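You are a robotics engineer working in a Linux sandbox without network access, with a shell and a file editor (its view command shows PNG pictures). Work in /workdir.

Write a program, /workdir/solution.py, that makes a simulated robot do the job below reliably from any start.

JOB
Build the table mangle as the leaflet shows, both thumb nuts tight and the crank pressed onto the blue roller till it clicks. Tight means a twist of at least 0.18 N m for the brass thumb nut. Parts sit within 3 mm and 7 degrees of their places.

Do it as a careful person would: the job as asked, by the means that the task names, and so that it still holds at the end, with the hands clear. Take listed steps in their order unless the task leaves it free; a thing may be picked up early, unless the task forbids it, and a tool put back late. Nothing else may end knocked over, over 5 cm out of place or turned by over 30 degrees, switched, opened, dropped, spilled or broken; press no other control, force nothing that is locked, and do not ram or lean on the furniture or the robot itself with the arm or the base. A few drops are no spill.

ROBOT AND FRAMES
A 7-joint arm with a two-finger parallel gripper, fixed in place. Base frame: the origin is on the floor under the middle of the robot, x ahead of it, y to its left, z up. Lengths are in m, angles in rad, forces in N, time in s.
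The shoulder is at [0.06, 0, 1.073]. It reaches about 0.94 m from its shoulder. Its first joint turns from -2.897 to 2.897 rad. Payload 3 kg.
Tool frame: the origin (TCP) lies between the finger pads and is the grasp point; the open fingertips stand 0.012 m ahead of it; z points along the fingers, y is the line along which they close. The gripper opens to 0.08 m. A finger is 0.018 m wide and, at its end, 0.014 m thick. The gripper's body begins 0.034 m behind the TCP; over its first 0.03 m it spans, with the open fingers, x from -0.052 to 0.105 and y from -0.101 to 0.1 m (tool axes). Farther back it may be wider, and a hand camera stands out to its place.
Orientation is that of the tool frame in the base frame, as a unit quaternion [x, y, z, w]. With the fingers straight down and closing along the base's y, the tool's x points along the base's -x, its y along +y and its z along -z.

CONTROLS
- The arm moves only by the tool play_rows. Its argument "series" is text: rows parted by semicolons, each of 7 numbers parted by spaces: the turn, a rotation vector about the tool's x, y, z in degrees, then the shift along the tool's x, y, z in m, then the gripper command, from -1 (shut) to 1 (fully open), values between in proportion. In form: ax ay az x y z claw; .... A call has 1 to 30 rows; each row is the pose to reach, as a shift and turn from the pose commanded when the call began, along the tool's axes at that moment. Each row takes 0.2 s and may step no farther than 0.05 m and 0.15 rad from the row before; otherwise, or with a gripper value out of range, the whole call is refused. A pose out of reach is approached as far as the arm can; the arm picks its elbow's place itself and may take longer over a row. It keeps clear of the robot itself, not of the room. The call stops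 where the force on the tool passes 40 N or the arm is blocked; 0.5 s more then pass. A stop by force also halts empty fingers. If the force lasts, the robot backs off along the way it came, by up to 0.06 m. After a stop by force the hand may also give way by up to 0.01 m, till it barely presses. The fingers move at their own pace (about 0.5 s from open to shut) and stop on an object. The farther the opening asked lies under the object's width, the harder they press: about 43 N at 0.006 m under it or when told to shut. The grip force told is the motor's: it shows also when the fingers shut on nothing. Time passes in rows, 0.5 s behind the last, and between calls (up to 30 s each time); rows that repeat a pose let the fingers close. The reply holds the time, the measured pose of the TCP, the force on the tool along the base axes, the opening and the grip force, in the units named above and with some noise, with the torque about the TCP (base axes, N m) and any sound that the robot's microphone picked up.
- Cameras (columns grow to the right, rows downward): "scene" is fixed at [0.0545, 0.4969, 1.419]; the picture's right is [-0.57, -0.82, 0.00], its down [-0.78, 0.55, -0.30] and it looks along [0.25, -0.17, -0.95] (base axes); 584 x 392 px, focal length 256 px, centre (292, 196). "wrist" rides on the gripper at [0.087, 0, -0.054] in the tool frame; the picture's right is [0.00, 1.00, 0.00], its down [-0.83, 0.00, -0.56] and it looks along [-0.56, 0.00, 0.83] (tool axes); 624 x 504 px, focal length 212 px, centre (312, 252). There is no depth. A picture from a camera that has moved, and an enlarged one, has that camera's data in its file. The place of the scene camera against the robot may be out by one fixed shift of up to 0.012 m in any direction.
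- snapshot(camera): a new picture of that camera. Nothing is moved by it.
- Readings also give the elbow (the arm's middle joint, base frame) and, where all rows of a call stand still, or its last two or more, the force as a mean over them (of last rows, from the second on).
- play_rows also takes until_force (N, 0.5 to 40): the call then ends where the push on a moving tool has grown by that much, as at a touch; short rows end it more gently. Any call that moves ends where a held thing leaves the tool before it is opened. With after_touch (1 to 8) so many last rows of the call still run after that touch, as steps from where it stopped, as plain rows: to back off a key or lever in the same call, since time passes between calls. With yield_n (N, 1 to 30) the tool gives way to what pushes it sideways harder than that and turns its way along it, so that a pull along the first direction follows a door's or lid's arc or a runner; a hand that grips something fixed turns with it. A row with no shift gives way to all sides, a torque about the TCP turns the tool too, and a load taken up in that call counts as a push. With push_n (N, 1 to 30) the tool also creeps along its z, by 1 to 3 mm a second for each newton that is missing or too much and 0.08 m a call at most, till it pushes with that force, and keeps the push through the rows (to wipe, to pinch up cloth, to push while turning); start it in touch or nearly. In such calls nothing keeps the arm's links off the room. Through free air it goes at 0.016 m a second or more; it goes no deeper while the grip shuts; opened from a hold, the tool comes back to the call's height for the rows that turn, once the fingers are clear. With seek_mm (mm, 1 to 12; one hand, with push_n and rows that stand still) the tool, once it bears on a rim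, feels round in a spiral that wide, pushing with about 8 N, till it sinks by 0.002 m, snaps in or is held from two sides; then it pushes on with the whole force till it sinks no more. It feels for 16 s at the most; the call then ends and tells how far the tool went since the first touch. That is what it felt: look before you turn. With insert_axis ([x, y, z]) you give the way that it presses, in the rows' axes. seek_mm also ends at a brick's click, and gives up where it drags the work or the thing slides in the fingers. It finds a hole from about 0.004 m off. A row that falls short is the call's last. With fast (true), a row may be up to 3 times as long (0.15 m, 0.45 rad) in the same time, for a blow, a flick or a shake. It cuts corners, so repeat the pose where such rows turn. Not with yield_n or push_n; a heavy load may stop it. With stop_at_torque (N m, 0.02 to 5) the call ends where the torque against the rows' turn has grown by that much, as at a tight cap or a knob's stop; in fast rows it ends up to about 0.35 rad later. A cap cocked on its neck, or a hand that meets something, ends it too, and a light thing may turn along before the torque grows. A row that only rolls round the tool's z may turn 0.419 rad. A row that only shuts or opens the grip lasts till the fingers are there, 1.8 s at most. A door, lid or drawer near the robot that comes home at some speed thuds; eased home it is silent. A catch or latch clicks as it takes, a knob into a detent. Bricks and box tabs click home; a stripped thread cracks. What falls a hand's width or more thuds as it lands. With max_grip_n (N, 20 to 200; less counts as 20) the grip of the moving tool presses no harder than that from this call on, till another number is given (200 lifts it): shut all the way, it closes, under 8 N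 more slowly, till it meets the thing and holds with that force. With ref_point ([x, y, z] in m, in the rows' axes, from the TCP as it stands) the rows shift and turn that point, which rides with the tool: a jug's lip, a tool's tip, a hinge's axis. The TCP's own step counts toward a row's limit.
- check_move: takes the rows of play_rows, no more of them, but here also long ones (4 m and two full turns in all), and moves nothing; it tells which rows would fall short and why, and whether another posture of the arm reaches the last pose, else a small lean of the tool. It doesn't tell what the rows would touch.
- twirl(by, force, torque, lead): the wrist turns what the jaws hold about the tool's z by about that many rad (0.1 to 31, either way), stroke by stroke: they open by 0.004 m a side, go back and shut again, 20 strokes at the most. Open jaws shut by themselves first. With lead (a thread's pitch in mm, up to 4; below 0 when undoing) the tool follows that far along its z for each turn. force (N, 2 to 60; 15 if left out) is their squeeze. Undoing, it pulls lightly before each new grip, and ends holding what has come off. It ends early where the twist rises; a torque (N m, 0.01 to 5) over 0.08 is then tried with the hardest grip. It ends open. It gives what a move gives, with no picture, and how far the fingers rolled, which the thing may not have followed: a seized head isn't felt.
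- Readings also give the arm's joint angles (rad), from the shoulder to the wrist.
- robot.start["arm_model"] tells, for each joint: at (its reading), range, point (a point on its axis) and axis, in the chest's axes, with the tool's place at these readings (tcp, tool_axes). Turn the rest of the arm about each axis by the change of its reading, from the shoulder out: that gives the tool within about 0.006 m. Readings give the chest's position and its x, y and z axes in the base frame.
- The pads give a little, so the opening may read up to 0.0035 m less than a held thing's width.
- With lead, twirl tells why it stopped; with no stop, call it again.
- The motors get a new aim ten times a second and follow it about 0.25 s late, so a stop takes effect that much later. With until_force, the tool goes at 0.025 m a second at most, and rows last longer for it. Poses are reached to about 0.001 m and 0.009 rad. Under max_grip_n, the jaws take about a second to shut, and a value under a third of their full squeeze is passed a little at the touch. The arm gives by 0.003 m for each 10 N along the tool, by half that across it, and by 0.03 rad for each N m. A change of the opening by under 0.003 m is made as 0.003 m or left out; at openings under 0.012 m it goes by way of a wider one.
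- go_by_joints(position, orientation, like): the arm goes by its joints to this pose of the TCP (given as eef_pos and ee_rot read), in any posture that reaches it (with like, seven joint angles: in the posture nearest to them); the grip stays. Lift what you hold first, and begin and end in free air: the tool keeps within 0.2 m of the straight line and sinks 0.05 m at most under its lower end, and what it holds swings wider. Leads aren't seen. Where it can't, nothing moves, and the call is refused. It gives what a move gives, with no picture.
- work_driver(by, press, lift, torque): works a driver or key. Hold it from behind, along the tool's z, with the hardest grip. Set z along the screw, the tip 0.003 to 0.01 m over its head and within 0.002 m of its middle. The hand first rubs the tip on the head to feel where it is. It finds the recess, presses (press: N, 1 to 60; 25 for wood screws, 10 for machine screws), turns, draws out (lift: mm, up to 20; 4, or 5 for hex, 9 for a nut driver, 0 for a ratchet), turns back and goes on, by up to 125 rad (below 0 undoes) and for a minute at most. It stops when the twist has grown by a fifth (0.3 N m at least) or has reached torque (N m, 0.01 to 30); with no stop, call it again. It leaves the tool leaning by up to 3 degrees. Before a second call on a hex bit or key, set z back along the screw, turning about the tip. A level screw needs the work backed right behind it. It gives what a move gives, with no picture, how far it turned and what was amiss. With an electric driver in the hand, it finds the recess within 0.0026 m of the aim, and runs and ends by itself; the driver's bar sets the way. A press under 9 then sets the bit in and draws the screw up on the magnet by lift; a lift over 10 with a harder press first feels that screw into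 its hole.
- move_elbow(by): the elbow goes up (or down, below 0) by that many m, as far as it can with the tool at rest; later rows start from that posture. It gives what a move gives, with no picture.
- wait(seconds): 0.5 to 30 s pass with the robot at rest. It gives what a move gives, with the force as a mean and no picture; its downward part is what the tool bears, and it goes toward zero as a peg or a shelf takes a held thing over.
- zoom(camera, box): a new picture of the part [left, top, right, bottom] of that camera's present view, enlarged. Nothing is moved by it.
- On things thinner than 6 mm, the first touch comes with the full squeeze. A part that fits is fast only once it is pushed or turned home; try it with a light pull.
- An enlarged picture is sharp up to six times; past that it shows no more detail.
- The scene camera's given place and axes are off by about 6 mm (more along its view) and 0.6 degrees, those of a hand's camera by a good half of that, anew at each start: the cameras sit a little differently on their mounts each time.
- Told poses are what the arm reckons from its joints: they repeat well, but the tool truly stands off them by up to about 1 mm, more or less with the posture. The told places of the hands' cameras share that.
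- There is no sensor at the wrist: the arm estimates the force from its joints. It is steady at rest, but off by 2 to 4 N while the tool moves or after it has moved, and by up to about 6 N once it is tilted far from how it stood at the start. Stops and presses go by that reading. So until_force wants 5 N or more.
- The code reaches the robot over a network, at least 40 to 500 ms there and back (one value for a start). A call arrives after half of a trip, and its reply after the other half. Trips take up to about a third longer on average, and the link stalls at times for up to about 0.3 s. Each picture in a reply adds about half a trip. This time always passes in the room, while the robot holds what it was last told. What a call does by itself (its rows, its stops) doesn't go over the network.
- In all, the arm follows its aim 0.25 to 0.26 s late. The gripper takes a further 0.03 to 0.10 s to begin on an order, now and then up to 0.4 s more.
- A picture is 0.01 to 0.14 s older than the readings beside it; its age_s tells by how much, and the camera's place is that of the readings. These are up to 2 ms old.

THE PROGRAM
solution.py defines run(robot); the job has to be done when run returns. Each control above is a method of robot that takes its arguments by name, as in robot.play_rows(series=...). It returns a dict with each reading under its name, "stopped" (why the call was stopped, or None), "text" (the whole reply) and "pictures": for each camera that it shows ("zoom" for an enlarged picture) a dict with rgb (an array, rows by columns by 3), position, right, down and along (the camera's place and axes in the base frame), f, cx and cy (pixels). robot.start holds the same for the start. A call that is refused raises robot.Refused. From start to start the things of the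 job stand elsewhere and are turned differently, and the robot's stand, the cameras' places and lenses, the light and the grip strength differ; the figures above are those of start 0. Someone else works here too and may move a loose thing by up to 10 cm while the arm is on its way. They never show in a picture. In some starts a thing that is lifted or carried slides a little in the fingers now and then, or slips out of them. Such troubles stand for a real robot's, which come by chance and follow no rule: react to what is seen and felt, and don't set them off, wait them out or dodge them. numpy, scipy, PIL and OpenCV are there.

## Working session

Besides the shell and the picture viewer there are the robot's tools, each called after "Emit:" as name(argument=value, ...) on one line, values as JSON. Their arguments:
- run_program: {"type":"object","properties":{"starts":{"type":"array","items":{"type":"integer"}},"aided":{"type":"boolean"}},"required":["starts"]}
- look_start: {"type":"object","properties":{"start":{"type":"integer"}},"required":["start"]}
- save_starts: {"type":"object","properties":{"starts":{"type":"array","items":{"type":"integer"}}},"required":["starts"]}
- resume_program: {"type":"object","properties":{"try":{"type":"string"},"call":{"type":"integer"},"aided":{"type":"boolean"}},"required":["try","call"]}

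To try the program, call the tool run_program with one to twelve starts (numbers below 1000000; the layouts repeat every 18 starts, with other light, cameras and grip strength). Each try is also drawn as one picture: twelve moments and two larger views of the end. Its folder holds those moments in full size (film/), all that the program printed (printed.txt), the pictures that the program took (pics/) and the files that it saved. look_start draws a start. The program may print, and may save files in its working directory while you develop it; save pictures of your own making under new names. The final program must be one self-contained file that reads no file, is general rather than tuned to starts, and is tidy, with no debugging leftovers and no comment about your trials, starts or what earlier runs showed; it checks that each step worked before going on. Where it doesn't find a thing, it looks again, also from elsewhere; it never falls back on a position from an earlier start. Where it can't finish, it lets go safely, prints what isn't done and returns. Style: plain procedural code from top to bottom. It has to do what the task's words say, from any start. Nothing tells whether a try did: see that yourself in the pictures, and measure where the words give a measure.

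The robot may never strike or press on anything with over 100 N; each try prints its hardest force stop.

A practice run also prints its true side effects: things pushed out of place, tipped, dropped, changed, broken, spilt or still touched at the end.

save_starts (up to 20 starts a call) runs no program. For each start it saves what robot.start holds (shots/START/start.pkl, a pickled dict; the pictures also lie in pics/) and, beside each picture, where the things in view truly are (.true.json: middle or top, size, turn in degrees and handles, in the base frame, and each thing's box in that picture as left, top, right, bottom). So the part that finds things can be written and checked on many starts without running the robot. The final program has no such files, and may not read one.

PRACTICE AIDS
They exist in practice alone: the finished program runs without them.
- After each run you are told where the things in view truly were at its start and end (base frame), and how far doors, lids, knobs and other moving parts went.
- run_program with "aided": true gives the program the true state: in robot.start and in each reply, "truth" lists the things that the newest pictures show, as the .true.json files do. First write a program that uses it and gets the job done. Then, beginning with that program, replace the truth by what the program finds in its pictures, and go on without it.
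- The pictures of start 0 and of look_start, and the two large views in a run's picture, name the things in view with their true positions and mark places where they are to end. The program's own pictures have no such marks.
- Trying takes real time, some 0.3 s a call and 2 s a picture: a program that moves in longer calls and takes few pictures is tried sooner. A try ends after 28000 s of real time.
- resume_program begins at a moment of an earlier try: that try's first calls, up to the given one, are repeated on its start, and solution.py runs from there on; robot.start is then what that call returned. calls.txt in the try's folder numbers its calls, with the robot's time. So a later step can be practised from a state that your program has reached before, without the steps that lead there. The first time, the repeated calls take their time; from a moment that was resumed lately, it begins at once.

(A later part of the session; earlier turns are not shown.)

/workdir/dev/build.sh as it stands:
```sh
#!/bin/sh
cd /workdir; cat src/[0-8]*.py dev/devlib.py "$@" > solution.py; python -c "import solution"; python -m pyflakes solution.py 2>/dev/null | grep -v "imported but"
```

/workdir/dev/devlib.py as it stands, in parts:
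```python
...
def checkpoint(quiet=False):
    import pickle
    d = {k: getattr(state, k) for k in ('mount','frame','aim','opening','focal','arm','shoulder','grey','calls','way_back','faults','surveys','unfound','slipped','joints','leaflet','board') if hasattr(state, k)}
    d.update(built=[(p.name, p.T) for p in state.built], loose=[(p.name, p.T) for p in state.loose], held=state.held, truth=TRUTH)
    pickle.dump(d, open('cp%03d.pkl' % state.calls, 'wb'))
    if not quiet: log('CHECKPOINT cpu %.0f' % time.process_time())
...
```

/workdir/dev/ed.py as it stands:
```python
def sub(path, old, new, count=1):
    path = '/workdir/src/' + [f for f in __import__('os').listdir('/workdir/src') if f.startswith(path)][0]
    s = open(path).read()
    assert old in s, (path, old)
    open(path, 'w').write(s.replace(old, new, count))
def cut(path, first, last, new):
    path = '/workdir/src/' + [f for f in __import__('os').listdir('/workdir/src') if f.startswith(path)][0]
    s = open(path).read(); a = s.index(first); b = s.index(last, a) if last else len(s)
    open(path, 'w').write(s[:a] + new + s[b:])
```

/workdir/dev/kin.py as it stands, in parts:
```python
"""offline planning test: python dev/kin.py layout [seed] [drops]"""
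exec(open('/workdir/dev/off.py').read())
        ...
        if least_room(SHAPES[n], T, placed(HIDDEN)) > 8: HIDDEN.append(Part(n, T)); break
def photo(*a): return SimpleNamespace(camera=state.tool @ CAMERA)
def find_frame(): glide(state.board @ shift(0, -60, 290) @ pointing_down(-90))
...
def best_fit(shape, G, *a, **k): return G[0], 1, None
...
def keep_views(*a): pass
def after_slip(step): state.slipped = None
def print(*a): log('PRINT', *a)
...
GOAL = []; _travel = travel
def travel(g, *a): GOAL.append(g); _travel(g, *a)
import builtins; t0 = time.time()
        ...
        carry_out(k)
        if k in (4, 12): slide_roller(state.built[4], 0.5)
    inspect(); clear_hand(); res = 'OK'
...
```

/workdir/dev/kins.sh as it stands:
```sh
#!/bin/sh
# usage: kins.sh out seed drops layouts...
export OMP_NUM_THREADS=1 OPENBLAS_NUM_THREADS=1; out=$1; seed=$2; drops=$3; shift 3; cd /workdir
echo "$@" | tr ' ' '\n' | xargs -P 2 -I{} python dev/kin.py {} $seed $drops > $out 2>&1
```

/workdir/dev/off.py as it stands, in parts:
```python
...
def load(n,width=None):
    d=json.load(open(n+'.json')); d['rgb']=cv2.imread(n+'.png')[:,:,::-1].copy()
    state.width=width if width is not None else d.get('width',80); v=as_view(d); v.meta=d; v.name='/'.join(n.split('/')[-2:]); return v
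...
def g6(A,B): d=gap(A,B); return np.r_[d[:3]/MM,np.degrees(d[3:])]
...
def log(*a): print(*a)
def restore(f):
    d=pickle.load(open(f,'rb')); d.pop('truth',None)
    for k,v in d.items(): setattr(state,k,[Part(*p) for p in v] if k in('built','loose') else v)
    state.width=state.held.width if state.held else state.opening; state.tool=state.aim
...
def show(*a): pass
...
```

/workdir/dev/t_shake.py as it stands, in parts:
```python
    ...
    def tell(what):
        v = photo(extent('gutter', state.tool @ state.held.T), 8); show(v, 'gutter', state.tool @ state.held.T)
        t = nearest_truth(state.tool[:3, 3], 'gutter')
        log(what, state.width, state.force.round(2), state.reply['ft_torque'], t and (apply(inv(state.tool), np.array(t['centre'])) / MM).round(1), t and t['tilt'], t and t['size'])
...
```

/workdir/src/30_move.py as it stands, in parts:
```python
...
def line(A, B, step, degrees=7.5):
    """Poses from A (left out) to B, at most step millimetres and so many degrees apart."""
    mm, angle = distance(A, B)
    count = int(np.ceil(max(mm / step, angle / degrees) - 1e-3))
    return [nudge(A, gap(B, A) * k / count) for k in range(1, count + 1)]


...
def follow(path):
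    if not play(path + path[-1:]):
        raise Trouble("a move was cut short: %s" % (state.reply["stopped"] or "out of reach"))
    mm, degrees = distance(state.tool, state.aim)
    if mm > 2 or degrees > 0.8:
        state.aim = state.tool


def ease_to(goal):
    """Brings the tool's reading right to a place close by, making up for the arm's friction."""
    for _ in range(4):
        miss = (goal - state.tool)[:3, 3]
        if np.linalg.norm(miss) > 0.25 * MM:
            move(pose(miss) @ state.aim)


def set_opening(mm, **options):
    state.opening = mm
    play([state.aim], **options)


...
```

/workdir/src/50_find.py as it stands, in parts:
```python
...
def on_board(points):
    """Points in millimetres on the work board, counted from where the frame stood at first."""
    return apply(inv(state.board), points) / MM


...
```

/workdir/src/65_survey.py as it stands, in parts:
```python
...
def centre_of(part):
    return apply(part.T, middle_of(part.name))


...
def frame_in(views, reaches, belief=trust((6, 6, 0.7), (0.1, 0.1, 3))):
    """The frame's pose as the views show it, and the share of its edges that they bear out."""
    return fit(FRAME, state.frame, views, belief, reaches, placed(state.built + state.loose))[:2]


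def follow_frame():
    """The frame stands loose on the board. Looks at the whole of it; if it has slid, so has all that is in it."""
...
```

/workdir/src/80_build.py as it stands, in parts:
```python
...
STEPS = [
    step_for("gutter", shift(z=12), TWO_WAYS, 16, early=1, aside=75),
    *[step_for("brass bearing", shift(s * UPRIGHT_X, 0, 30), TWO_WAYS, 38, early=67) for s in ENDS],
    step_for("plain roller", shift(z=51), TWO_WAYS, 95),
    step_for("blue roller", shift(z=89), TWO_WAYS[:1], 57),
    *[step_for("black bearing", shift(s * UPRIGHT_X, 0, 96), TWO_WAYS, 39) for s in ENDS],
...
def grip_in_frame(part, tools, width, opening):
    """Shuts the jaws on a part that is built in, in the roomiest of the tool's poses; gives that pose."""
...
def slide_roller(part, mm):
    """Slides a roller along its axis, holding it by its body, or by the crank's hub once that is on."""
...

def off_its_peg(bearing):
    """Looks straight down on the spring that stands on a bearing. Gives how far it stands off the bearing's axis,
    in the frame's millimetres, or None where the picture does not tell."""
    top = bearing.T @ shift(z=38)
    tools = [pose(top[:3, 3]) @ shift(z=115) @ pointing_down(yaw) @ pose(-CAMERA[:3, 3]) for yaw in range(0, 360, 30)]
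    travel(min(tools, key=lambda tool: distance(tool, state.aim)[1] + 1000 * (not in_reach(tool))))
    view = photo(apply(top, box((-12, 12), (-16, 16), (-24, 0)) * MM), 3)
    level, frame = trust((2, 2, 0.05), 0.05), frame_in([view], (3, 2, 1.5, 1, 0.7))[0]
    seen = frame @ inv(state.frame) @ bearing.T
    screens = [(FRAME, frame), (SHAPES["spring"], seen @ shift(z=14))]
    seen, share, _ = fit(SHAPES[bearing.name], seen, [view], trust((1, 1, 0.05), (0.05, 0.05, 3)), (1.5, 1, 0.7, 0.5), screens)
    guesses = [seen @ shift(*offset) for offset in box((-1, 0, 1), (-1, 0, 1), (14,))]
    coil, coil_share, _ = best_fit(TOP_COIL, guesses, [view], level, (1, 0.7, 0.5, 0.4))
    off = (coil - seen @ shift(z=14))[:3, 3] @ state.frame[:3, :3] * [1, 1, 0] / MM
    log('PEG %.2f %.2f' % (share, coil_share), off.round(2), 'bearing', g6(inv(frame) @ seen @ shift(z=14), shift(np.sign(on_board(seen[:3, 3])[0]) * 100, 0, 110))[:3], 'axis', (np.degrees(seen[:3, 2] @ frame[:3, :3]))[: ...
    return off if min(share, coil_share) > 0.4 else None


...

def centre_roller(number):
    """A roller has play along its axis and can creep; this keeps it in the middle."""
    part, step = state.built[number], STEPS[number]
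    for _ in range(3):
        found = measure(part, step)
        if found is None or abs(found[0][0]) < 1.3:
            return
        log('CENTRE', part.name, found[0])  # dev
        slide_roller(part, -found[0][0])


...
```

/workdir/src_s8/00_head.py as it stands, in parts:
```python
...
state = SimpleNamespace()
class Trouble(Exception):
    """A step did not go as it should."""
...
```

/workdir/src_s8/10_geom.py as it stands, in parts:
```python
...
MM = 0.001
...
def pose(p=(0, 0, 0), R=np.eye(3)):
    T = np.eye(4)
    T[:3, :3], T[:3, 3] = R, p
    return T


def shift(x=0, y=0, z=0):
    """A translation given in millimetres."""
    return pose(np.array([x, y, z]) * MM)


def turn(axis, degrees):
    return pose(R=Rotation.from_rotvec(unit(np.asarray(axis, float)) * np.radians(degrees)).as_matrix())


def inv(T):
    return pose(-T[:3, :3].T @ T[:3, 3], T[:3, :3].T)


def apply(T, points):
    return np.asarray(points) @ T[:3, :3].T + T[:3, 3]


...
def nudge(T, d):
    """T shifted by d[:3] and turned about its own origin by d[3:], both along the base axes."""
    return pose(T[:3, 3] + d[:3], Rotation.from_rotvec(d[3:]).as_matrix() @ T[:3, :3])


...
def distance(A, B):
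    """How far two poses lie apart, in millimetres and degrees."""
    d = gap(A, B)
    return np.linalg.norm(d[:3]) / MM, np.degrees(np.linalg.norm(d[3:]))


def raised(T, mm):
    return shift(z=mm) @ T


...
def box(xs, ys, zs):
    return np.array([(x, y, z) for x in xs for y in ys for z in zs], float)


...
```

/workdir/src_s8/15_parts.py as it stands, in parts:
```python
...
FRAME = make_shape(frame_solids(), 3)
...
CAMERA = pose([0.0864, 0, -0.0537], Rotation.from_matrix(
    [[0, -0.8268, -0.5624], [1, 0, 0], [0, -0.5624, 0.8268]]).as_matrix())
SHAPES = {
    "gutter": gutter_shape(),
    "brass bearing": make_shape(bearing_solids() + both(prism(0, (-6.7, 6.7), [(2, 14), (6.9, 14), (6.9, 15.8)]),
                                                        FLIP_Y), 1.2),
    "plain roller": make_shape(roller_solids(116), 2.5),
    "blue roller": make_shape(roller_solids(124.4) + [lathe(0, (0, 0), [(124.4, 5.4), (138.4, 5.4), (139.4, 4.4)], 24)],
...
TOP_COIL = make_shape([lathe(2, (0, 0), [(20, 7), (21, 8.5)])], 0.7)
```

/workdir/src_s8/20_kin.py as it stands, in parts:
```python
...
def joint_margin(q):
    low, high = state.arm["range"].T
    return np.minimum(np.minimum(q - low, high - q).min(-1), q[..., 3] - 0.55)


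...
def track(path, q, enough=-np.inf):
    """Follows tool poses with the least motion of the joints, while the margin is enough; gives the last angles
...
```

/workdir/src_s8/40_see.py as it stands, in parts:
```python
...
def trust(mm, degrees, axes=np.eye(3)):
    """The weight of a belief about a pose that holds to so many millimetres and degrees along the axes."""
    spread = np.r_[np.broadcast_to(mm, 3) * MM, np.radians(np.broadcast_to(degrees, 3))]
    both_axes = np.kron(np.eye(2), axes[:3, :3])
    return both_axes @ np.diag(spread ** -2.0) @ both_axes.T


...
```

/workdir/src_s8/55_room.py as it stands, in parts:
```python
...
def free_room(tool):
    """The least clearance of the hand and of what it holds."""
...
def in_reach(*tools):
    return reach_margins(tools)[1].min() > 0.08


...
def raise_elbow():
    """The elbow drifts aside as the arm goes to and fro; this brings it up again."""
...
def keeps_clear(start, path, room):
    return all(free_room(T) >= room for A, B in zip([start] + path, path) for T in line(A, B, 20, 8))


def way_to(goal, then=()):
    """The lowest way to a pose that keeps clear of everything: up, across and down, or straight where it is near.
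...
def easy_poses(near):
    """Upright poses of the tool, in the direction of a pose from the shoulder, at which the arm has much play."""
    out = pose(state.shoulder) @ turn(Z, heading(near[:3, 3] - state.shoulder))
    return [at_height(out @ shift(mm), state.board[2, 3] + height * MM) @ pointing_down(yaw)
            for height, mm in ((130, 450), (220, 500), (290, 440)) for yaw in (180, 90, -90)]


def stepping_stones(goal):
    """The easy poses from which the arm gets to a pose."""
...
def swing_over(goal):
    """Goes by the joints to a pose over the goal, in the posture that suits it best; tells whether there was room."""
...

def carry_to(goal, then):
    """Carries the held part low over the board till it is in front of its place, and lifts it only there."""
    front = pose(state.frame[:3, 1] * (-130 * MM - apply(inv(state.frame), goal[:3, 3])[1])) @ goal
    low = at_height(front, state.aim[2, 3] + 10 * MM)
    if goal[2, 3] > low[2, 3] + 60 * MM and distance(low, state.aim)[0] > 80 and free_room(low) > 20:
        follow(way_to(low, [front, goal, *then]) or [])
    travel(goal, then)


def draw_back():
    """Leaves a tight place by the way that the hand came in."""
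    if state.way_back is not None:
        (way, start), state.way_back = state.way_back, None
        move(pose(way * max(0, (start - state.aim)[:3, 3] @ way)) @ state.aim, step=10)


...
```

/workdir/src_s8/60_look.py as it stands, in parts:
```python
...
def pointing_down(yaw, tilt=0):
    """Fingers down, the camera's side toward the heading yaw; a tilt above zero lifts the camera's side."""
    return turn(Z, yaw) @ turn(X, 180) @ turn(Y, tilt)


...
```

```bash
cd /workdir && grep -h "TWIST\|twirl" runs/03[34]_*/log.txt | cut -c1-220; awk '$1>=514 && $1<=540' runs/034_start58/replies.txt | sed 's/eef_pos.*ft_torque/T/; s/joint angles.*, \([-0-9.]*\)\] | elbow.*chest axes: [^|]*/ q7 \1 /' | cut -c1-330
```

```text
[449] twirl None 17.453 [-99.39  20.02 160.13]
[450] twirl None 15.708 [-99.32  19.81 158.64]
[451] twirl the twist at the wrist rose to the torque asked for 4.8 [-99.46  19.67 158.34]
[465] TWIST idle 0.02 [ 0.01  0.06 -0.14  0.29  0.37  0.45] w 23.7 
[491] twirl None 17.453 [100.29 -20.2  162.26]
[492] twirl None 15.708 [100.78 -20.7  161.46]
[493] twirl the twist at the wrist rose to the torque asked for 4.8 [100.43 -20.48 161.06]
[505] TWIST idle 0.03 [-0.11  0.12  0.28  0.52] w 23.7 
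[515] twirl None 16.93 [-99.11  19.46 162.44]
[516] twirl None 15.708 [-99.46  19.53 162.14]
[517] twirl the twist at the wrist rose to the torque asked for 5.236 [-99.74  19.38 161.94]
[537] TWIST idle 0.09 [ 0.29  0.21  0.08  0.2   0.09 -0.13 -0.1   0.02 -0.18  0.28  0.14  0.51] w 23.7 
[562] twirl None 16.755 [100.22 -20.41 160.86]
[563] twirl None 15.708 [ 99.86 -20.49 157.66]
[564] twirl the twist at the wrist rose to the torque asked for 5.69 [100.07 -20.56 156.26]
[580] TWIST idle 0.17 [ 0.14 -0.1   0.09 -0.34 -0.07  0.23  0.28  0.36] w 23.7 
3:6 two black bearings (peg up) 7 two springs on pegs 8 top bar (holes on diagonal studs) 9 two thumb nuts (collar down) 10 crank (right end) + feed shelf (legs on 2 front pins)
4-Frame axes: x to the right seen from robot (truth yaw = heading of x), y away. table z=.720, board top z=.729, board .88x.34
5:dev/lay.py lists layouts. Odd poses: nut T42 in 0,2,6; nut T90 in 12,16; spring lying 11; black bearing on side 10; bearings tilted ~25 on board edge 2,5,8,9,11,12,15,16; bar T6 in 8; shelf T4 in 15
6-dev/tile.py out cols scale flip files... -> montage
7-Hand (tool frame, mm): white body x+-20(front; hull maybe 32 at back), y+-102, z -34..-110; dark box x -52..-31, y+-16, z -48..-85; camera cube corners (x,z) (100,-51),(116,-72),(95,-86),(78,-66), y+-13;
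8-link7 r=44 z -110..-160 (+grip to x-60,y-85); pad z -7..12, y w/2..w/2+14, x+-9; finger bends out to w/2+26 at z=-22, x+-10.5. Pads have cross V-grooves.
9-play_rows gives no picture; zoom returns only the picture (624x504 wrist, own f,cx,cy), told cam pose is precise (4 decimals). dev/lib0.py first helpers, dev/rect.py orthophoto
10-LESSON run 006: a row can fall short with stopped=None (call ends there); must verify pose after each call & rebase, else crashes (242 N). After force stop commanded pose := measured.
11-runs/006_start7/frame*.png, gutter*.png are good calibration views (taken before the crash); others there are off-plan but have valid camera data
--
--
34:Springs+bar OK in run 019 (cp242 = ready for nuts). Black bearing can rock +-5deg on shaft -> measure peg before spring. In-hand fits: use level prior right after closing; accept slide only if clearly better (spring locks on wrong coil)
35:Nut: touches stud tip at z=157.6, seek (push_n 8, seek_mm 3) sinks it to 147.6-148 (thread start), pitch 1mm, twirl(+) limited to 60s/call (~2.7 turns); stopped='the twist at the wrist rose to the torque asked for'. width reads 23.5. run 021 call 268 = nut 1 tight (cp020/260 state)
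36:Nut: fingers slip at ~0.25 Nm; after twirl stop (0.26) nut still turned 11deg -> add final hard turn ~30deg. Crank: 'heard: snap' in text at ~6N when roller is against left flange (mouth x~121.5); FRAME IS FREE, slides at ~16N. Arm sideways stiffness ~1.75N/mm. After release crank sinks to hang down in ~15s and roller drifts +3 -> wait, then re-centre by hub.
37:crank with camera on inner side hides all & nearly touches nut -> prefer camera outward. run 023 call 368 (cp368) = crank on, ready for shelf
38-## session 4
39-Robot IK = plain min-norm (track() matches to 0.02 rad). Shelf: leg grip rel=shift(leg*65,0,29)@turn(Z,leg*25)@shift(y=-6)@pointing_down(90,62), approach along tool z, worked first try (run 025). width reads 14.5
40-Black bearings end tilted 5deg (unstable on shaft) -> spring ends ~2.0-3.0 mm off; bias spring toward centre & verify
41-
42-## session 5
43-full pipeline written (65_survey, 70_grip, 80_build incl. run). dev/build.sh (no args) = dev build with logs; backups src_s4
514 play_rows {'until_force': 8} t: 873.1 | T: [0.07, -0.06, 0.1] | grip_width: 0.0237 | finger_force: 35.4 |  q7 0.845 | stopped in row 3: the force on the tool changed by as much as was asked; the commanded pose now lies on the row's line, as far along as the tool got
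515 twirl {'by': 31, 'torque': 0.3, 'lead': 1} t: 933.1 | T: [0.08, 0.1, 0.12] | grip_width: 0.0377 | finger_force: 0.0 |  q7 2.072 | fingers rolled: 16.93 | strokes: 6
516 twirl {'by': 31, 'torque': 0.3, 'lead': 1} t: 993.1 | T: [0.29, -0.04, 0.02] | grip_width: 0.0377 | finger_force: 0.1 |  q7 2.072 | fingers rolled: 15.708 | strokes: 6
517 twirl {'by': 31, 'torque': 0.3, 'lead': 1} t: 1028.0 | T: [-0.05, 0.08, 0.07] | grip_width: 0.0371 | finger_force: 0.2 |  q7 0.63 | fingers rolled: 5.236 | strokes: 4 | stopped: the twist at the wrist rose to the torque asked for
518 play_rows {} t: 1030.6 | T: [0.35, -0.01, 0.01] | grip_width: 0.0371 | finger_force: 0.1 |  q7 -0.4 
519 play_rows {} t: 1031.6 | T: [0.17, -0.03, 0.04] | grip_width: 0.0371 | finger_force: 0.1 |  q7 -0.333 
520 play_rows {} t: 1032.6 | T: [0.26, 0.0, 0.04] | grip_width: 0.0371 | finger_force: 0.0 |  q7 -0.267 
521 play_rows {} t: 1033.5 | T: [0.05, -0.07, 0.17] | grip_width: 0.0371 | finger_force: 0.1 |  q7 -0.209 
522 play_rows {} t: 1034.5 | T: [0.07, -0.23, 0.04] | grip_width: 0.0371 | finger_force: 0.1 |  q7 -0.141 
523 play_rows {} t: 1035.5 | T: [0.15, -0.19, 0.02] | grip_width: 0.0371 | finger_force: 0.0 |  q7 -0.075 
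524 play_rows {} t: 1036.5 | T: [0.0, 0.04, 0.18] | grip_width: 0.0371 | finger_force: 0.0 |  q7 -0.009 
525 play_rows {} t: 1037.5 | T: [0.01, 0.08, 0.32] | grip_width: 0.0244 | finger_force: 35.0 |  q7 -0.01 
526 play_rows {} t: 1038.4 | T: [0.07, 0.08, 0.38] | grip_width: 0.0246 | finger_force: 35.3 |  q7 0.045 
527 play_rows {} t: 1039.4 | T: [-0.05, -0.14, 0.3] | grip_width: 0.025 | finger_force: 34.6 |  q7 0.112 
528 play_rows {} t: 1040.4 | T: [-0.18, -0.2, 0.17] | grip_width: 0.0251 | finger_force: 35.3 |  q7 0.18 
529 play_rows {} t: 1041.3 | T: [0.31, 0.05, 0.29] | grip_width: 0.0252 | finger_force: 35.2 |  q7 0.243 
530 play_rows {} t: 1042.3 | T: [0.26, 0.22, 0.18] | grip_width: 0.0252 | finger_force: 34.8 |  q7 0.309 
531 play_rows {} t: 1043.3 | T: [0.2, 0.05, -0.04] | grip_width: 0.0251 | finger_force: 34.9 |  q7 0.374 
532 play_rows {} t: 1044.3 | T: [0.04, -0.15, -0.01] | grip_width: 0.0248 | finger_force: 34.7 |  q7 0.436 
533 play_rows {} t: 1045.2 | T: [-0.06, -0.32, 0.11] | grip_width: 0.0244 | finger_force: 34.8 |  q7 0.503 
534 play_rows {} t: 1046.2 | T: [0.39, 0.17, -0.09] | grip_width: 0.0239 | finger_force: 35.2 |  q7 0.571 
535 play_rows {} t: 1047.2 | T: [0.23, 0.0, 0.37] | grip_width: 0.0237 | finger_force: 34.9 |  q7 0.627 
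536 play_rows {} t: 1048.2 | T: [0.07, 0.09, 0.23] | grip_width: 0.0237 | finger_force: 34.8 |  q7 0.688 
537 play_rows {} t: 1049.1 | T: [0.12, -0.1, 0.6] | grip_width: 0.0237 | finger_force: 35.1 |  q7 0.749 
538 play_rows {} t: 1050.1 | T: [0.18, -0.03, 0.03] | grip_width: 0.0367 | finger_force: 0.0 |  q7 0.759 
539 play_rows {} t: 1051.5 | T: [0.17, -0.11, 0.02] | grip_width: 0.0367 | finger_force: 0.2 |  q7 0.756 
540 play_rows {} t: 1053.4 | T: [0.13, -0.02, 0.09] | grip_width: 0.0367 | finger_force: 0.0 |  q7 0.763 
```

```bash
cd /workdir && python - <<'EOF'
exec(open('dev/ed.py').read())
cut('80', 'def off_its_peg', 'def centre_roller', '''def off_its_peg(step):
    """Looks straight down on a step's spring. Gives by how many millimetres it stands off its bearing's peg
    along the rollers, or nought where the picture does not tell."""
    top = state.frame @ step.place @ shift(z=24)
    tools = [top @ shift(z=115) @ pointing_down(yaw) @ pose(-CAMERA[:3, 3]) for yaw in range(0, 360, 30)]
    travel(min(tools, key=lambda tool: distance(tool, state.aim)[1] + 1000 * (not in_reach(tool))))
    view = photo(apply(top, box((-12, 12), (-16, 16), (-24, 0)) * MM), 3)
    frame = frame_in([view], (3, 2, 1.5, 1, 0.7))[0]
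    rocked = [frame @ step.place @ shift(z=-13) @ turn(X, degrees) @ shift(z=-1) for degrees in (-5, 0, 5)]
    bearing, share, _ = best_fit(SHAPES["black bearing"], rocked, [view], trust((1, 1, 0.05), (0.05, 0.05, 3)),
                                 (1.5, 1, 0.7, 0.5), [(FRAME, frame), (SHAPES["spring"], frame @ step.place)])
    guesses = [bearing @ shift(*offset) for offset in box((-1, 0, 1), (-1, 0, 1), (14,))]
    coil, coil_share, _ = best_fit(TOP_COIL, guesses, [view], trust((2, 2, 0.05), 0.05), (1, 0.7, 0.5, 0.4))
    log('PEG %.2f %.2f' % (share, coil_share), ((inv(bearing) @ coil)[:2, 3] / MM).round(2), 'bearing', g6(inv(frame) @ bearing @ shift(z=14), step.place)[:3], 'coil', (apply(inv(frame) @ coil, [0, 0, .021]) / MM).round(1)); show(view, TOP_COIL, coil); show(view, 'black bearing', bearing, 1)  # dev
    return (inv(bearing) @ coil)[0, 3] / MM * (min(share, coil_share) > 0.5)


def centre_spring(number):
    """A spring has play on its peg, and so has its bearing in the frame. So that the two do not add up,
    the spring is set in the middle of the peg."""
    spring = state.built[number]
    for _ in range(3):
        off = off_its_peg(STEPS[number])
        if not 0.5 < abs(off) < 2.5:
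            return
        x = apply(inv(state.frame), centre_of(spring))[0] / MM
        tool = grip_in_frame(spring, [state.frame @ shift(x, 0, 130) @ pointing_down(yaw) for yaw in (90, -90)], 17.6, 26)
        across = pose(-state.frame[:3, 0] * off * MM)
        ease_to(raised(across @ tool, 1))
        log('CENTRE spring %.1f' % off, g6(inv(state.frame) @ state.tool, inv(state.frame) @ across @ tool))  # dev
        spring.T = across @ spring.T
        set_opening(26)
        draw_back()


''')
EOF
cat > dev/o_peg.py <<'EOF'
exec(open('/workdir/dev/off.py').read())
import glob
for f in sorted(glob.glob('/workdir/runs/034_start58/peg*_0.json')):
    n = int(f.split('peg')[-1][:3]); restore(f'/workdir/runs/034_start58/cp{n:03d}.pkl'); v = load(f[:-5])
    photo = lambda *a: v; travel = lambda *a: None; show = lambda *a: None; log = print; state.aim = np.eye(4)
    print(off_its_peg(STEPS[len(state.built) - 1]))
EOF
sh dev/build.sh; sed -n 1,40p dev/off.py; python dev/o_peg.py
```

```text
import sys,json,glob,os,time,pickle
for f in sorted(glob.glob('/workdir/src/[0-8]*.py')): exec(compile(open(f).read(),f,'exec'))
np.set_printoptions(precision=2,suppress=True,linewidth=190)
_s=pickle.load(open('/workdir/shots/0/start.pkl','rb'))
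state.arm={k:np.array(v) for k,v in _s['arm_model'].items()}; state.arm['chest']=np.array(_s['chest position']); state.shoulder=state.arm['chest']+state.arm['point'][0]
state.mount=np.eye(4); state.focal=212; state.leaflet=[]
def load(n,width=None):
    d=json.load(open(n+'.json')); d['rgb']=cv2.imread(n+'.png')[:,:,::-1].copy()
    state.width=width if width is not None else d.get('width',80); v=as_view(d); v.meta=d; v.name='/'.join(n.split('/')[-2:]); return v
def true_frame(d):
    f=[t for t in json.load(open(d+'/truth.json')) if 'frame' in t['name']][0]
    return pose([*f['centre'][:2],.729])@turn(Z,f['yaw'])@shift(0,9,0)
def use(d):
    state.mount,state.frame=np.load(f'/workdir/dev/cal/{os.path.basename(d)}.npy')
def overlay(v,items,screens=()):
    im=v.rgb[:,:,::-1].copy()
    for shape,T in items:
        Q,px,n=edge_points(shape,T,v,[*v.screens,*screens])
        for p in px: cv2.circle(im,tuple(int(round(x*8)) for x in p-.5),7,(0,255,0),-1,cv2.LINE_AA,3)
    cv2.putText(im,getattr(v,'name',''),(4,16),0,.55,(0,255,255),1); return im
def sheet(ims,cols,sc=1,out='/workdir/dev/t.png'):
    ims=[cv2.resize(i,None,fx=sc,fy=sc,interpolation=cv2.INTER_AREA) for i in ims]
    h=max(i.shape[0] for i in ims); w=max(i.shape[1] for i in ims)
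    ims=[np.pad(i,((0,h-i.shape[0]),(0,w-i.shape[1]),(0,0))) for i in ims]
    while len(ims)%cols: ims.append(ims[0]*0)
    cv2.imwrite(out,np.vstack([np.hstack(ims[i:i+cols]) for i in range(0,len(ims),cols)]))
def g6(A,B): d=gap(A,B); return np.r_[d[:3]/MM,np.degrees(d[3:])]
NAME={'mangle gutter':'gutter','drive roller':'blue roller','coil spring':'spring','mangle top bar':'top bar','brass thumb nut':'thumb nut','black roller crank':'crank'}
def truths(d):
    out=[]
    for t in json.load(open(d+'/truth.json')):
        n=NAME.get(t['name'],t['name'])
        if n in SHAPES: out.append((n,np.array(t['centre']),t))
    return out
def mosaic(d,i):
    a,b=load(f'{d}/survey{i}0'),load(f'{d}/survey{i}1'); f=a.f*.75
    def span(v): return (np.array([[0,0],[624,504]])-v.centre)/v.f
    lo=np.minimum(span(a)[0],span(b)[0]); hi=np.maximum(span(a)[1],span(b)[1]); lo[0]=max(span(a)[0,0],span(b)[0,0]); hi[0]=min(span(a)[1,0],span(b)[1,0])
    size=((hi-lo)*f).astype(int); g=np.stack(np.meshgrid(np.arange(size[0]),np.arange(size[1])),-1)+.5; flat=g/f+lo
    im=sample(a.rgb,flat*a.f+a.centre); pb=flat*b.f+b.centre; m=inside(b,pb,0)&~inside(a,flat*a.f+a.centre,0); im[m]=sample(b.rgb,pb)[m]
PEG 0.92 0.71 [ 0.94 -1.12] bearing [ 0.66 -0.67 -0.  ] coil [-98.4  -1.8 131. ]
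0.9397458289721883
PEG 0.82 0.86 [ 0.23 -1.05] bearing [ 0.56 -1.1  -0.05] coil [-99.2  -4.  130.8]
0.2304562471676097
PEG 0.95 0.94 [ 0.57 -1.09] bearing [ 0.46 -1.41 -0.06] coil [-99.   -4.3 130.8]
0.5724354330823855
PEG 0.93 0.65 [-1.04 -1.19] bearing [-0.51 -0.91 -0.01] coil [ 98.4  -2.1 131. ]
-1.0422813521328427
PEG 0.87 0.94 [-0.49 -0.81] bearing [-0.61 -1.35 -0.06] coil [ 98.9  -4.  130.8]
-0.491675731975158
PEG 0.91 0.94 [-0.46 -0.99] bearing [-0.5  -1.11 -0.06] coil [ 99.1  -3.9 130.8]
-0.4561017390078449
```

```bash
cd /workdir && python - <<'EOF'
s = open('dev/kin.py').read()
s = s.replace("def photo(*a): return SimpleNamespace(camera=state.tool @ CAMERA)", "def photo(*a): return SimpleNamespace(camera=state.tool @ CAMERA, screens=[])")
s = s.replace("def after_slip(step)", "_off = off_its_peg\ndef off_its_peg(step): _off(step); OFF.append(1); return len(OFF) % 2\nOFF = []\ndef after_slip(step)")
s = s.replace("        if k in (4, 12): slide_roller(state.built[4], 0.5)", "        if k in (4, 12): slide_roller(state.built[4], 0.5); follow_frame()")
open('dev/kin.py', 'w').write(s)
EOF
time sh dev/kins.sh /tmp/k_0_0.txt 0 0 0 2 5 8 10 11 12 16; cat /tmp/k_0_0.txt | cut -c1-250
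```

```text
# 0 0 OK rows 2412 cpu 67 detours 1 putdowns ['thumb nut'] seat [3.9, 3.9]
# 5 0 CRASH ^^^^^
Exception: stuck ===== 1 brass bearing rows 344 cpu 25 detours 5 putdowns [] seat []
      TROUBLE no clear way was found
# 2 0 OK rows 2634 cpu 98 detours 0 putdowns ['feed shelf', 'brass bearing', 'black bearing', 'thumb nut'] seat [3.9, 3.9]
# 8 0 OK rows 2569 cpu 67 detours 0 putdowns ['black bearing'] seat [3.9, 3.9]
# 10 0 CRASH ^^^^^^^^^^^^
Exception: stuck ===== 12 crank rows 2063 cpu 72 detours 5 putdowns ['black bearing', 'black bearing'] seat [3.9, 3.9]
      TROUBLE no clear way was found
# 12 0 OK rows 2464 cpu 76 detours 0 putdowns ['black bearing', 'thumb nut'] seat [3.9, 3.9]
# 11 0 OK rows 2594 cpu 116 detours 0 putdowns ['brass bearing', 'black bearing', 'spring ['] seat [3.9, 3.9]
# 16 0 OK rows 2468 cpu 80 detours 0 putdowns ['brass bearing', 'thumb nut'] seat [3.6, 3.9]
real	5m28.745s
user	10m3.699s
sys	0m0.630s
```

```bash
cd /workdir && cat dev/o_way.py; python dev/o_way.py /tmp/kin_5_0.pkl 2>&1 | tail -30 | cut -c1-220; python dev/o_way.py /tmp/kin_10_0.pkl 2>&1 | tail -30 | cut -c1-220
```

```text
exec(open('/workdir/dev/off.py').read())
restore(sys.argv[1]); g=state.goal
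print(state.joints, joint_margin(state.joints), 'room', free_room(state.aim), free_room(g), on_board(g[:3,3]), elbow_up(g))
lowest=max(state.aim[2,3],g[2,3])
for z in lowest, lowest+.04, lowest+.1,lowest+.2:
    start,end=at_height(state.aim,z),at_height(g,z)
    up,down=line(state.aim,start,30),line(end,g,25)
    for across in crossings(start,end):
        print(round(z,2),in_reach(end),round(track(up+across+down,state.joints)[1],2), [round(free_room(T)) for T in line(state.aim,start,20)], min(round(free_room(T)) for T in across), [round(free_room(T)) for T in down])
for mm in range(0,100,10):
    T=raised(state.aim,mm); f=hand_shapes(round(max(state.width,state.opening)))[1]
    print(mm,[(p.name,round(clearance(s,T,SHAPES[p.name],p.T),1)) for p in state.built+state.loose for s in (PALM,f) if clearance(s,T,SHAPES[p.name],p.T)<10])
[0.96 0.49 0.17 2.32 0.24 0.23 2.01] 0.06290616753981437 room 30 3.4374999999999143 [-100.     -3.    159.86] (array([[ 1.02,  0.59,  0.  ,  1.77, -0.07,  0.62, -2.85]]), array([0.8]))
0.89 True -1.23 [30, 30, 30, 30, 30, 30] 3 []
0.89 True 0.01 [30, 30, 30, 30, 30, 30] 3 []
0.93 True -1.28 [30, 30, 30, 30, 30, 30, 30, 30] 27 [9, 3]
0.93 True -0.0 [30, 30, 30, 30, 30, 30, 30, 30] 27 [9, 3]
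0.99 True -1.33 [30, 30, 30, 30, 30, 30, 30, 30, 30, 30, 30] 30 [30, 30, 12, 3]
0.99 True -0.03 [30, 30, 30, 30, 30, 30, 30, 30, 30, 30, 30] 30 [30, 30, 12, 3]
1.09 True -1.38 [30, 30, 30, 30, 30, 30, 30, 30, 30, 30, 30, 30, 30, 30, 30, 30] 30 [30, 30, 30, 30, 30, 30, 12, 3]
1.09 True -0.06 [30, 30, 30, 30, 30, 30, 30, 30, 30, 30, 30, 30, 30, 30, 30, 30] 30 [30, 30, 30, 30, 30, 30, 12, 3]
0 []
10 []
20 []
30 []
40 []
50 []
60 []
70 []
80 []
90 []
[ 0.07  0.82  0.83  2.14  1.24 -0.4   1.4 ] 0.18071123721160165 room 4.687711539919821 24.832261465988594 [198.5    0.    93.32] (array([[0.49, 0.84, 0.  , 1.46, 0.54, 1.06, 0.97]]), array([0.89]))
0.82 True -1 [7, 24] 24 []
0.82 True -2.57 [7, 24] -27 []
0.86 True -1.01 [7, 24, 30, 30] 26 [30, 25]
0.86 True -2.59 [7, 24, 30, 30] -9 [30, 25]
0.92 True -1.09 [7, 24, 30, 30, 30, 30, 30] 30 [30, 30, 30, 25]
0.92 True -2.63 [7, 24, 30, 30, 30, 30, 30] 20 [30, 30, 30, 25]
1.02 True -1.19 [7, 24, 30, 30, 30, 30, 30, 30, 30, 30, 30, 30] 30 [30, 30, 30, 30, 30, 30, 30, 25]
1.02 True -2.7 [7, 24, 30, 30, 30, 30, 30, 30, 30, 30, 30, 30] 30 [30, 30, 30, 30, 30, 30, 30, 25]
0 [('thumb nut', np.float64(4.7))]
10 [('thumb nut', np.float64(6.2))]
20 [('thumb nut', np.float64(7.4))]
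30 []
40 []
50 []
60 []
70 []
80 []
90 []
```

```bash
cd /workdir && (V=1 python dev/kin.py 5 0 0 | tail -14 | cut -c1-200 > /tmp/a.txt &  V=1 python dev/kin.py 10 0 0 | tail -22 | cut -c1-200 > /tmp/b.txt; wait); cat /tmp/a.txt /tmp/b.txt; python -c "
import pickle; print(pickle.load(open('shots/0/start.pkl','rb'))['arm_model']['range'])"
```

```text
grip brass bearing [0 3 7] [1. 0. 0.] tilt 10 37
feel 30.0 left 0.0 F [0 0 0] None [ 0. -0.  0. -0.  0. -0.]
gripped w 23.0 of 23.0 F [0 0 0] [ 0.  0.  0. -0.  0.  0.]
seat room 6.2
DETOUR [0.96 0.49 0.17 2.32 0.24 0.23 2.01] [-125.87 -179.73   52.86] [-100.     -3.    159.86] 3.4374999999999143
DETOUR [0.96 0.49 0.17 2.32 0.24 0.23 2.01] [-125.87 -179.73   52.86] [-100.     -3.    159.86] 3.4374999999999143
DETOUR [0.96 0.49 0.17 2.32 0.24 0.23 2.01] [-125.87 -179.73   52.86] [-100.     -3.    159.86] 3.4374999999999143
DETOUR [0.96 0.49 0.17 2.32 0.24 0.23 2.01] [-125.87 -179.73   52.86] [-100.     -3.    159.86] 3.4374999999999143
DETOUR [0.96 0.49 0.17 2.32 0.24 0.23 2.01] [-125.87 -179.73   52.86] [-100.     -3.    159.86] 3.4374999999999143
PRINT Trying again: no clear way was found.
TROUBLE no clear way was found
# 5 0 CRASH ^^^^^
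Exception: stuck ===== 1 brass bearing rows 344 cpu 32 detours 5 putdowns [] seat []
      TROUBLE no clear way was found
grip thumb nut [ 0.  0. 10.] [-0.26  0.97  0.  ] tilt 0 39
feel 30.0 left 0.0 F [0 0 0] None [-0.  0.  0.  0. -0.  0.]
gripped w 25.0 of 25.0 F [0 0 0] [ 0.  0.  0. -0.  0.  0.]
seat room 12.0
feel 21.0 left 0.0 F [0 0 0] None [ 0.  0.  0.  0. -0. -0.]
twirl twist None [100.  -20.  162.3]
TWIST idle 0.00 [0.5 0.5 0.5] w 25.0  snap
===== 12 crank
grip crank [1 0 0] [0. 1. 0.] tilt 28 36
feel 30.0 left 0.0 F [0 0 0] None [-0.  0.  0. -0.  0. -0.]
gripped w 22.0 of 22.0 F [0 0 0] [ 0.  0.  0. -0.  0. -0.]
seat room 6.8
DETOUR [ 0.07  0.82  0.83  2.14  1.24 -0.4   1.4 ] [ 102.7  -106.52   53.32] [198.5    0.    93.32] 24.832261465988594
DETOUR [ 0.07  0.82  0.83  2.14  1.24 -0.4   1.4 ] [ 102.7  -106.52   53.32] [198.5    0.    93.32] 24.832261465988594
DETOUR [ 0.07  0.82  0.83  2.14  1.24 -0.4   1.4 ] [ 102.7  -106.52   53.32] [198.5    0.    93.32] 24.832261465988594
DETOUR [ 0.07  0.82  0.83  2.14  1.24 -0.4   1.4 ] [ 102.7  -106.52   53.32] [198.5    0.    93.32] 24.832261465988594
DETOUR [ 0.07  0.82  0.83  2.14  1.24 -0.4   1.4 ] [ 102.7  -106.52   53.32] [198.5    0.    93.32] 24.832261465988594
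PRINT Trying again: no clear way was found.
TROUBLE no clear way was found
# 10 0 CRASH ^^^^^^^^^^^^
Exception: stuck ===== 12 crank rows 2063 cpu 89 detours 5 putdowns ['black bearing', 'black bearing'] seat [3.9, 3.9]
      TROUBLE no clear way was found
[[-2.86234, 2.86234], [-1.72788, 1.72788], [-2.86234, 2.86234], [0.10472, 3.03687], [-2.86234, 2.86234], [-0.57596, 3.12414], [-3.64774, 2.07694]]
```

```bash
cd /workdir && python - <<'EOF'
exec(open('dev/ed.py').read())
cut('55', 'def travel(', 'def carry_to', '''def way_out():
    """A short way out of a corner: to where the joints have more play and the hand more room and height."""
    upright = Rotation.align_vectors([-Z], [state.aim[:3, 2]])[0].as_rotvec()
    room, best, most = min(8, free_room(state.aim) - 1.5), [], -np.inf
    for x, y, z, share, yaw in product((-35, 0, 35), (-35, 0, 35), (0, 15, 40), (0, 0.4), (-0.45, 0, 0.45)):
        path = line(state.aim, nudge(state.aim, np.r_[x * MM, y * MM, z * MM, share * upright + yaw * Z]), 15)
        joints, least = track(path, state.joints)
        if path and least > min(0.03, joint_margin(state.joints) - 0.02):
            gain = 100 * min(joint_margin(joints), 0.4) + min(free_room(path[-1]), 25) + z / 5
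            if gain > most and keeps_clear(state.aim, path, room):
                best, most = path, gain
    log('WAY OUT', len(best), most)  # dev
    return best


def travel(goal, then=()):
    """Goes to a pose; where the arm cannot get there at once, by way of an easier one or by its joints."""
    for attempt in range(8):
        if free_room(state.aim) > 6:
            raise_elbow()
        if (way := way_to(goal, then)) is not None:
            return follow(way)
        log('DETOUR', state.joints, on_board(state.aim[:3, 3]), on_board(goal[:3, 3]), free_room(goal)); checkpoint()  # dev
        if attempt % 2 == 0 or not swing_over(goal):
            stones = chain(stepping_stones(goal), easy_poses(state.aim))
            ways = (way_to(easy) for easy in stones if free_room(easy) > 18 and max(distance(easy, state.aim)) > 5)
            follow(next((way for way in ways if way), None) or way_out())
    raise Trouble("no clear way was found")


''')
EOF
time sh dev/kins.sh /tmp/k_0_0.txt 0 0 5 10; cat /tmp/k_0_0.txt | cut -c1-250; sh dev/build.sh
```

```text
# 10 0 OK rows 2573 cpu 69 detours 1 putdowns ['black bearing', 'black bearing'] seat [3.9, 3.9]
# 5 0 OK rows 2549 cpu 74 detours 1 putdowns ['black bearing', 'black bearing'] seat [3.9, 3.9]
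real	1m14.484s
user	2m23.796s
sys	0m0.128s
```

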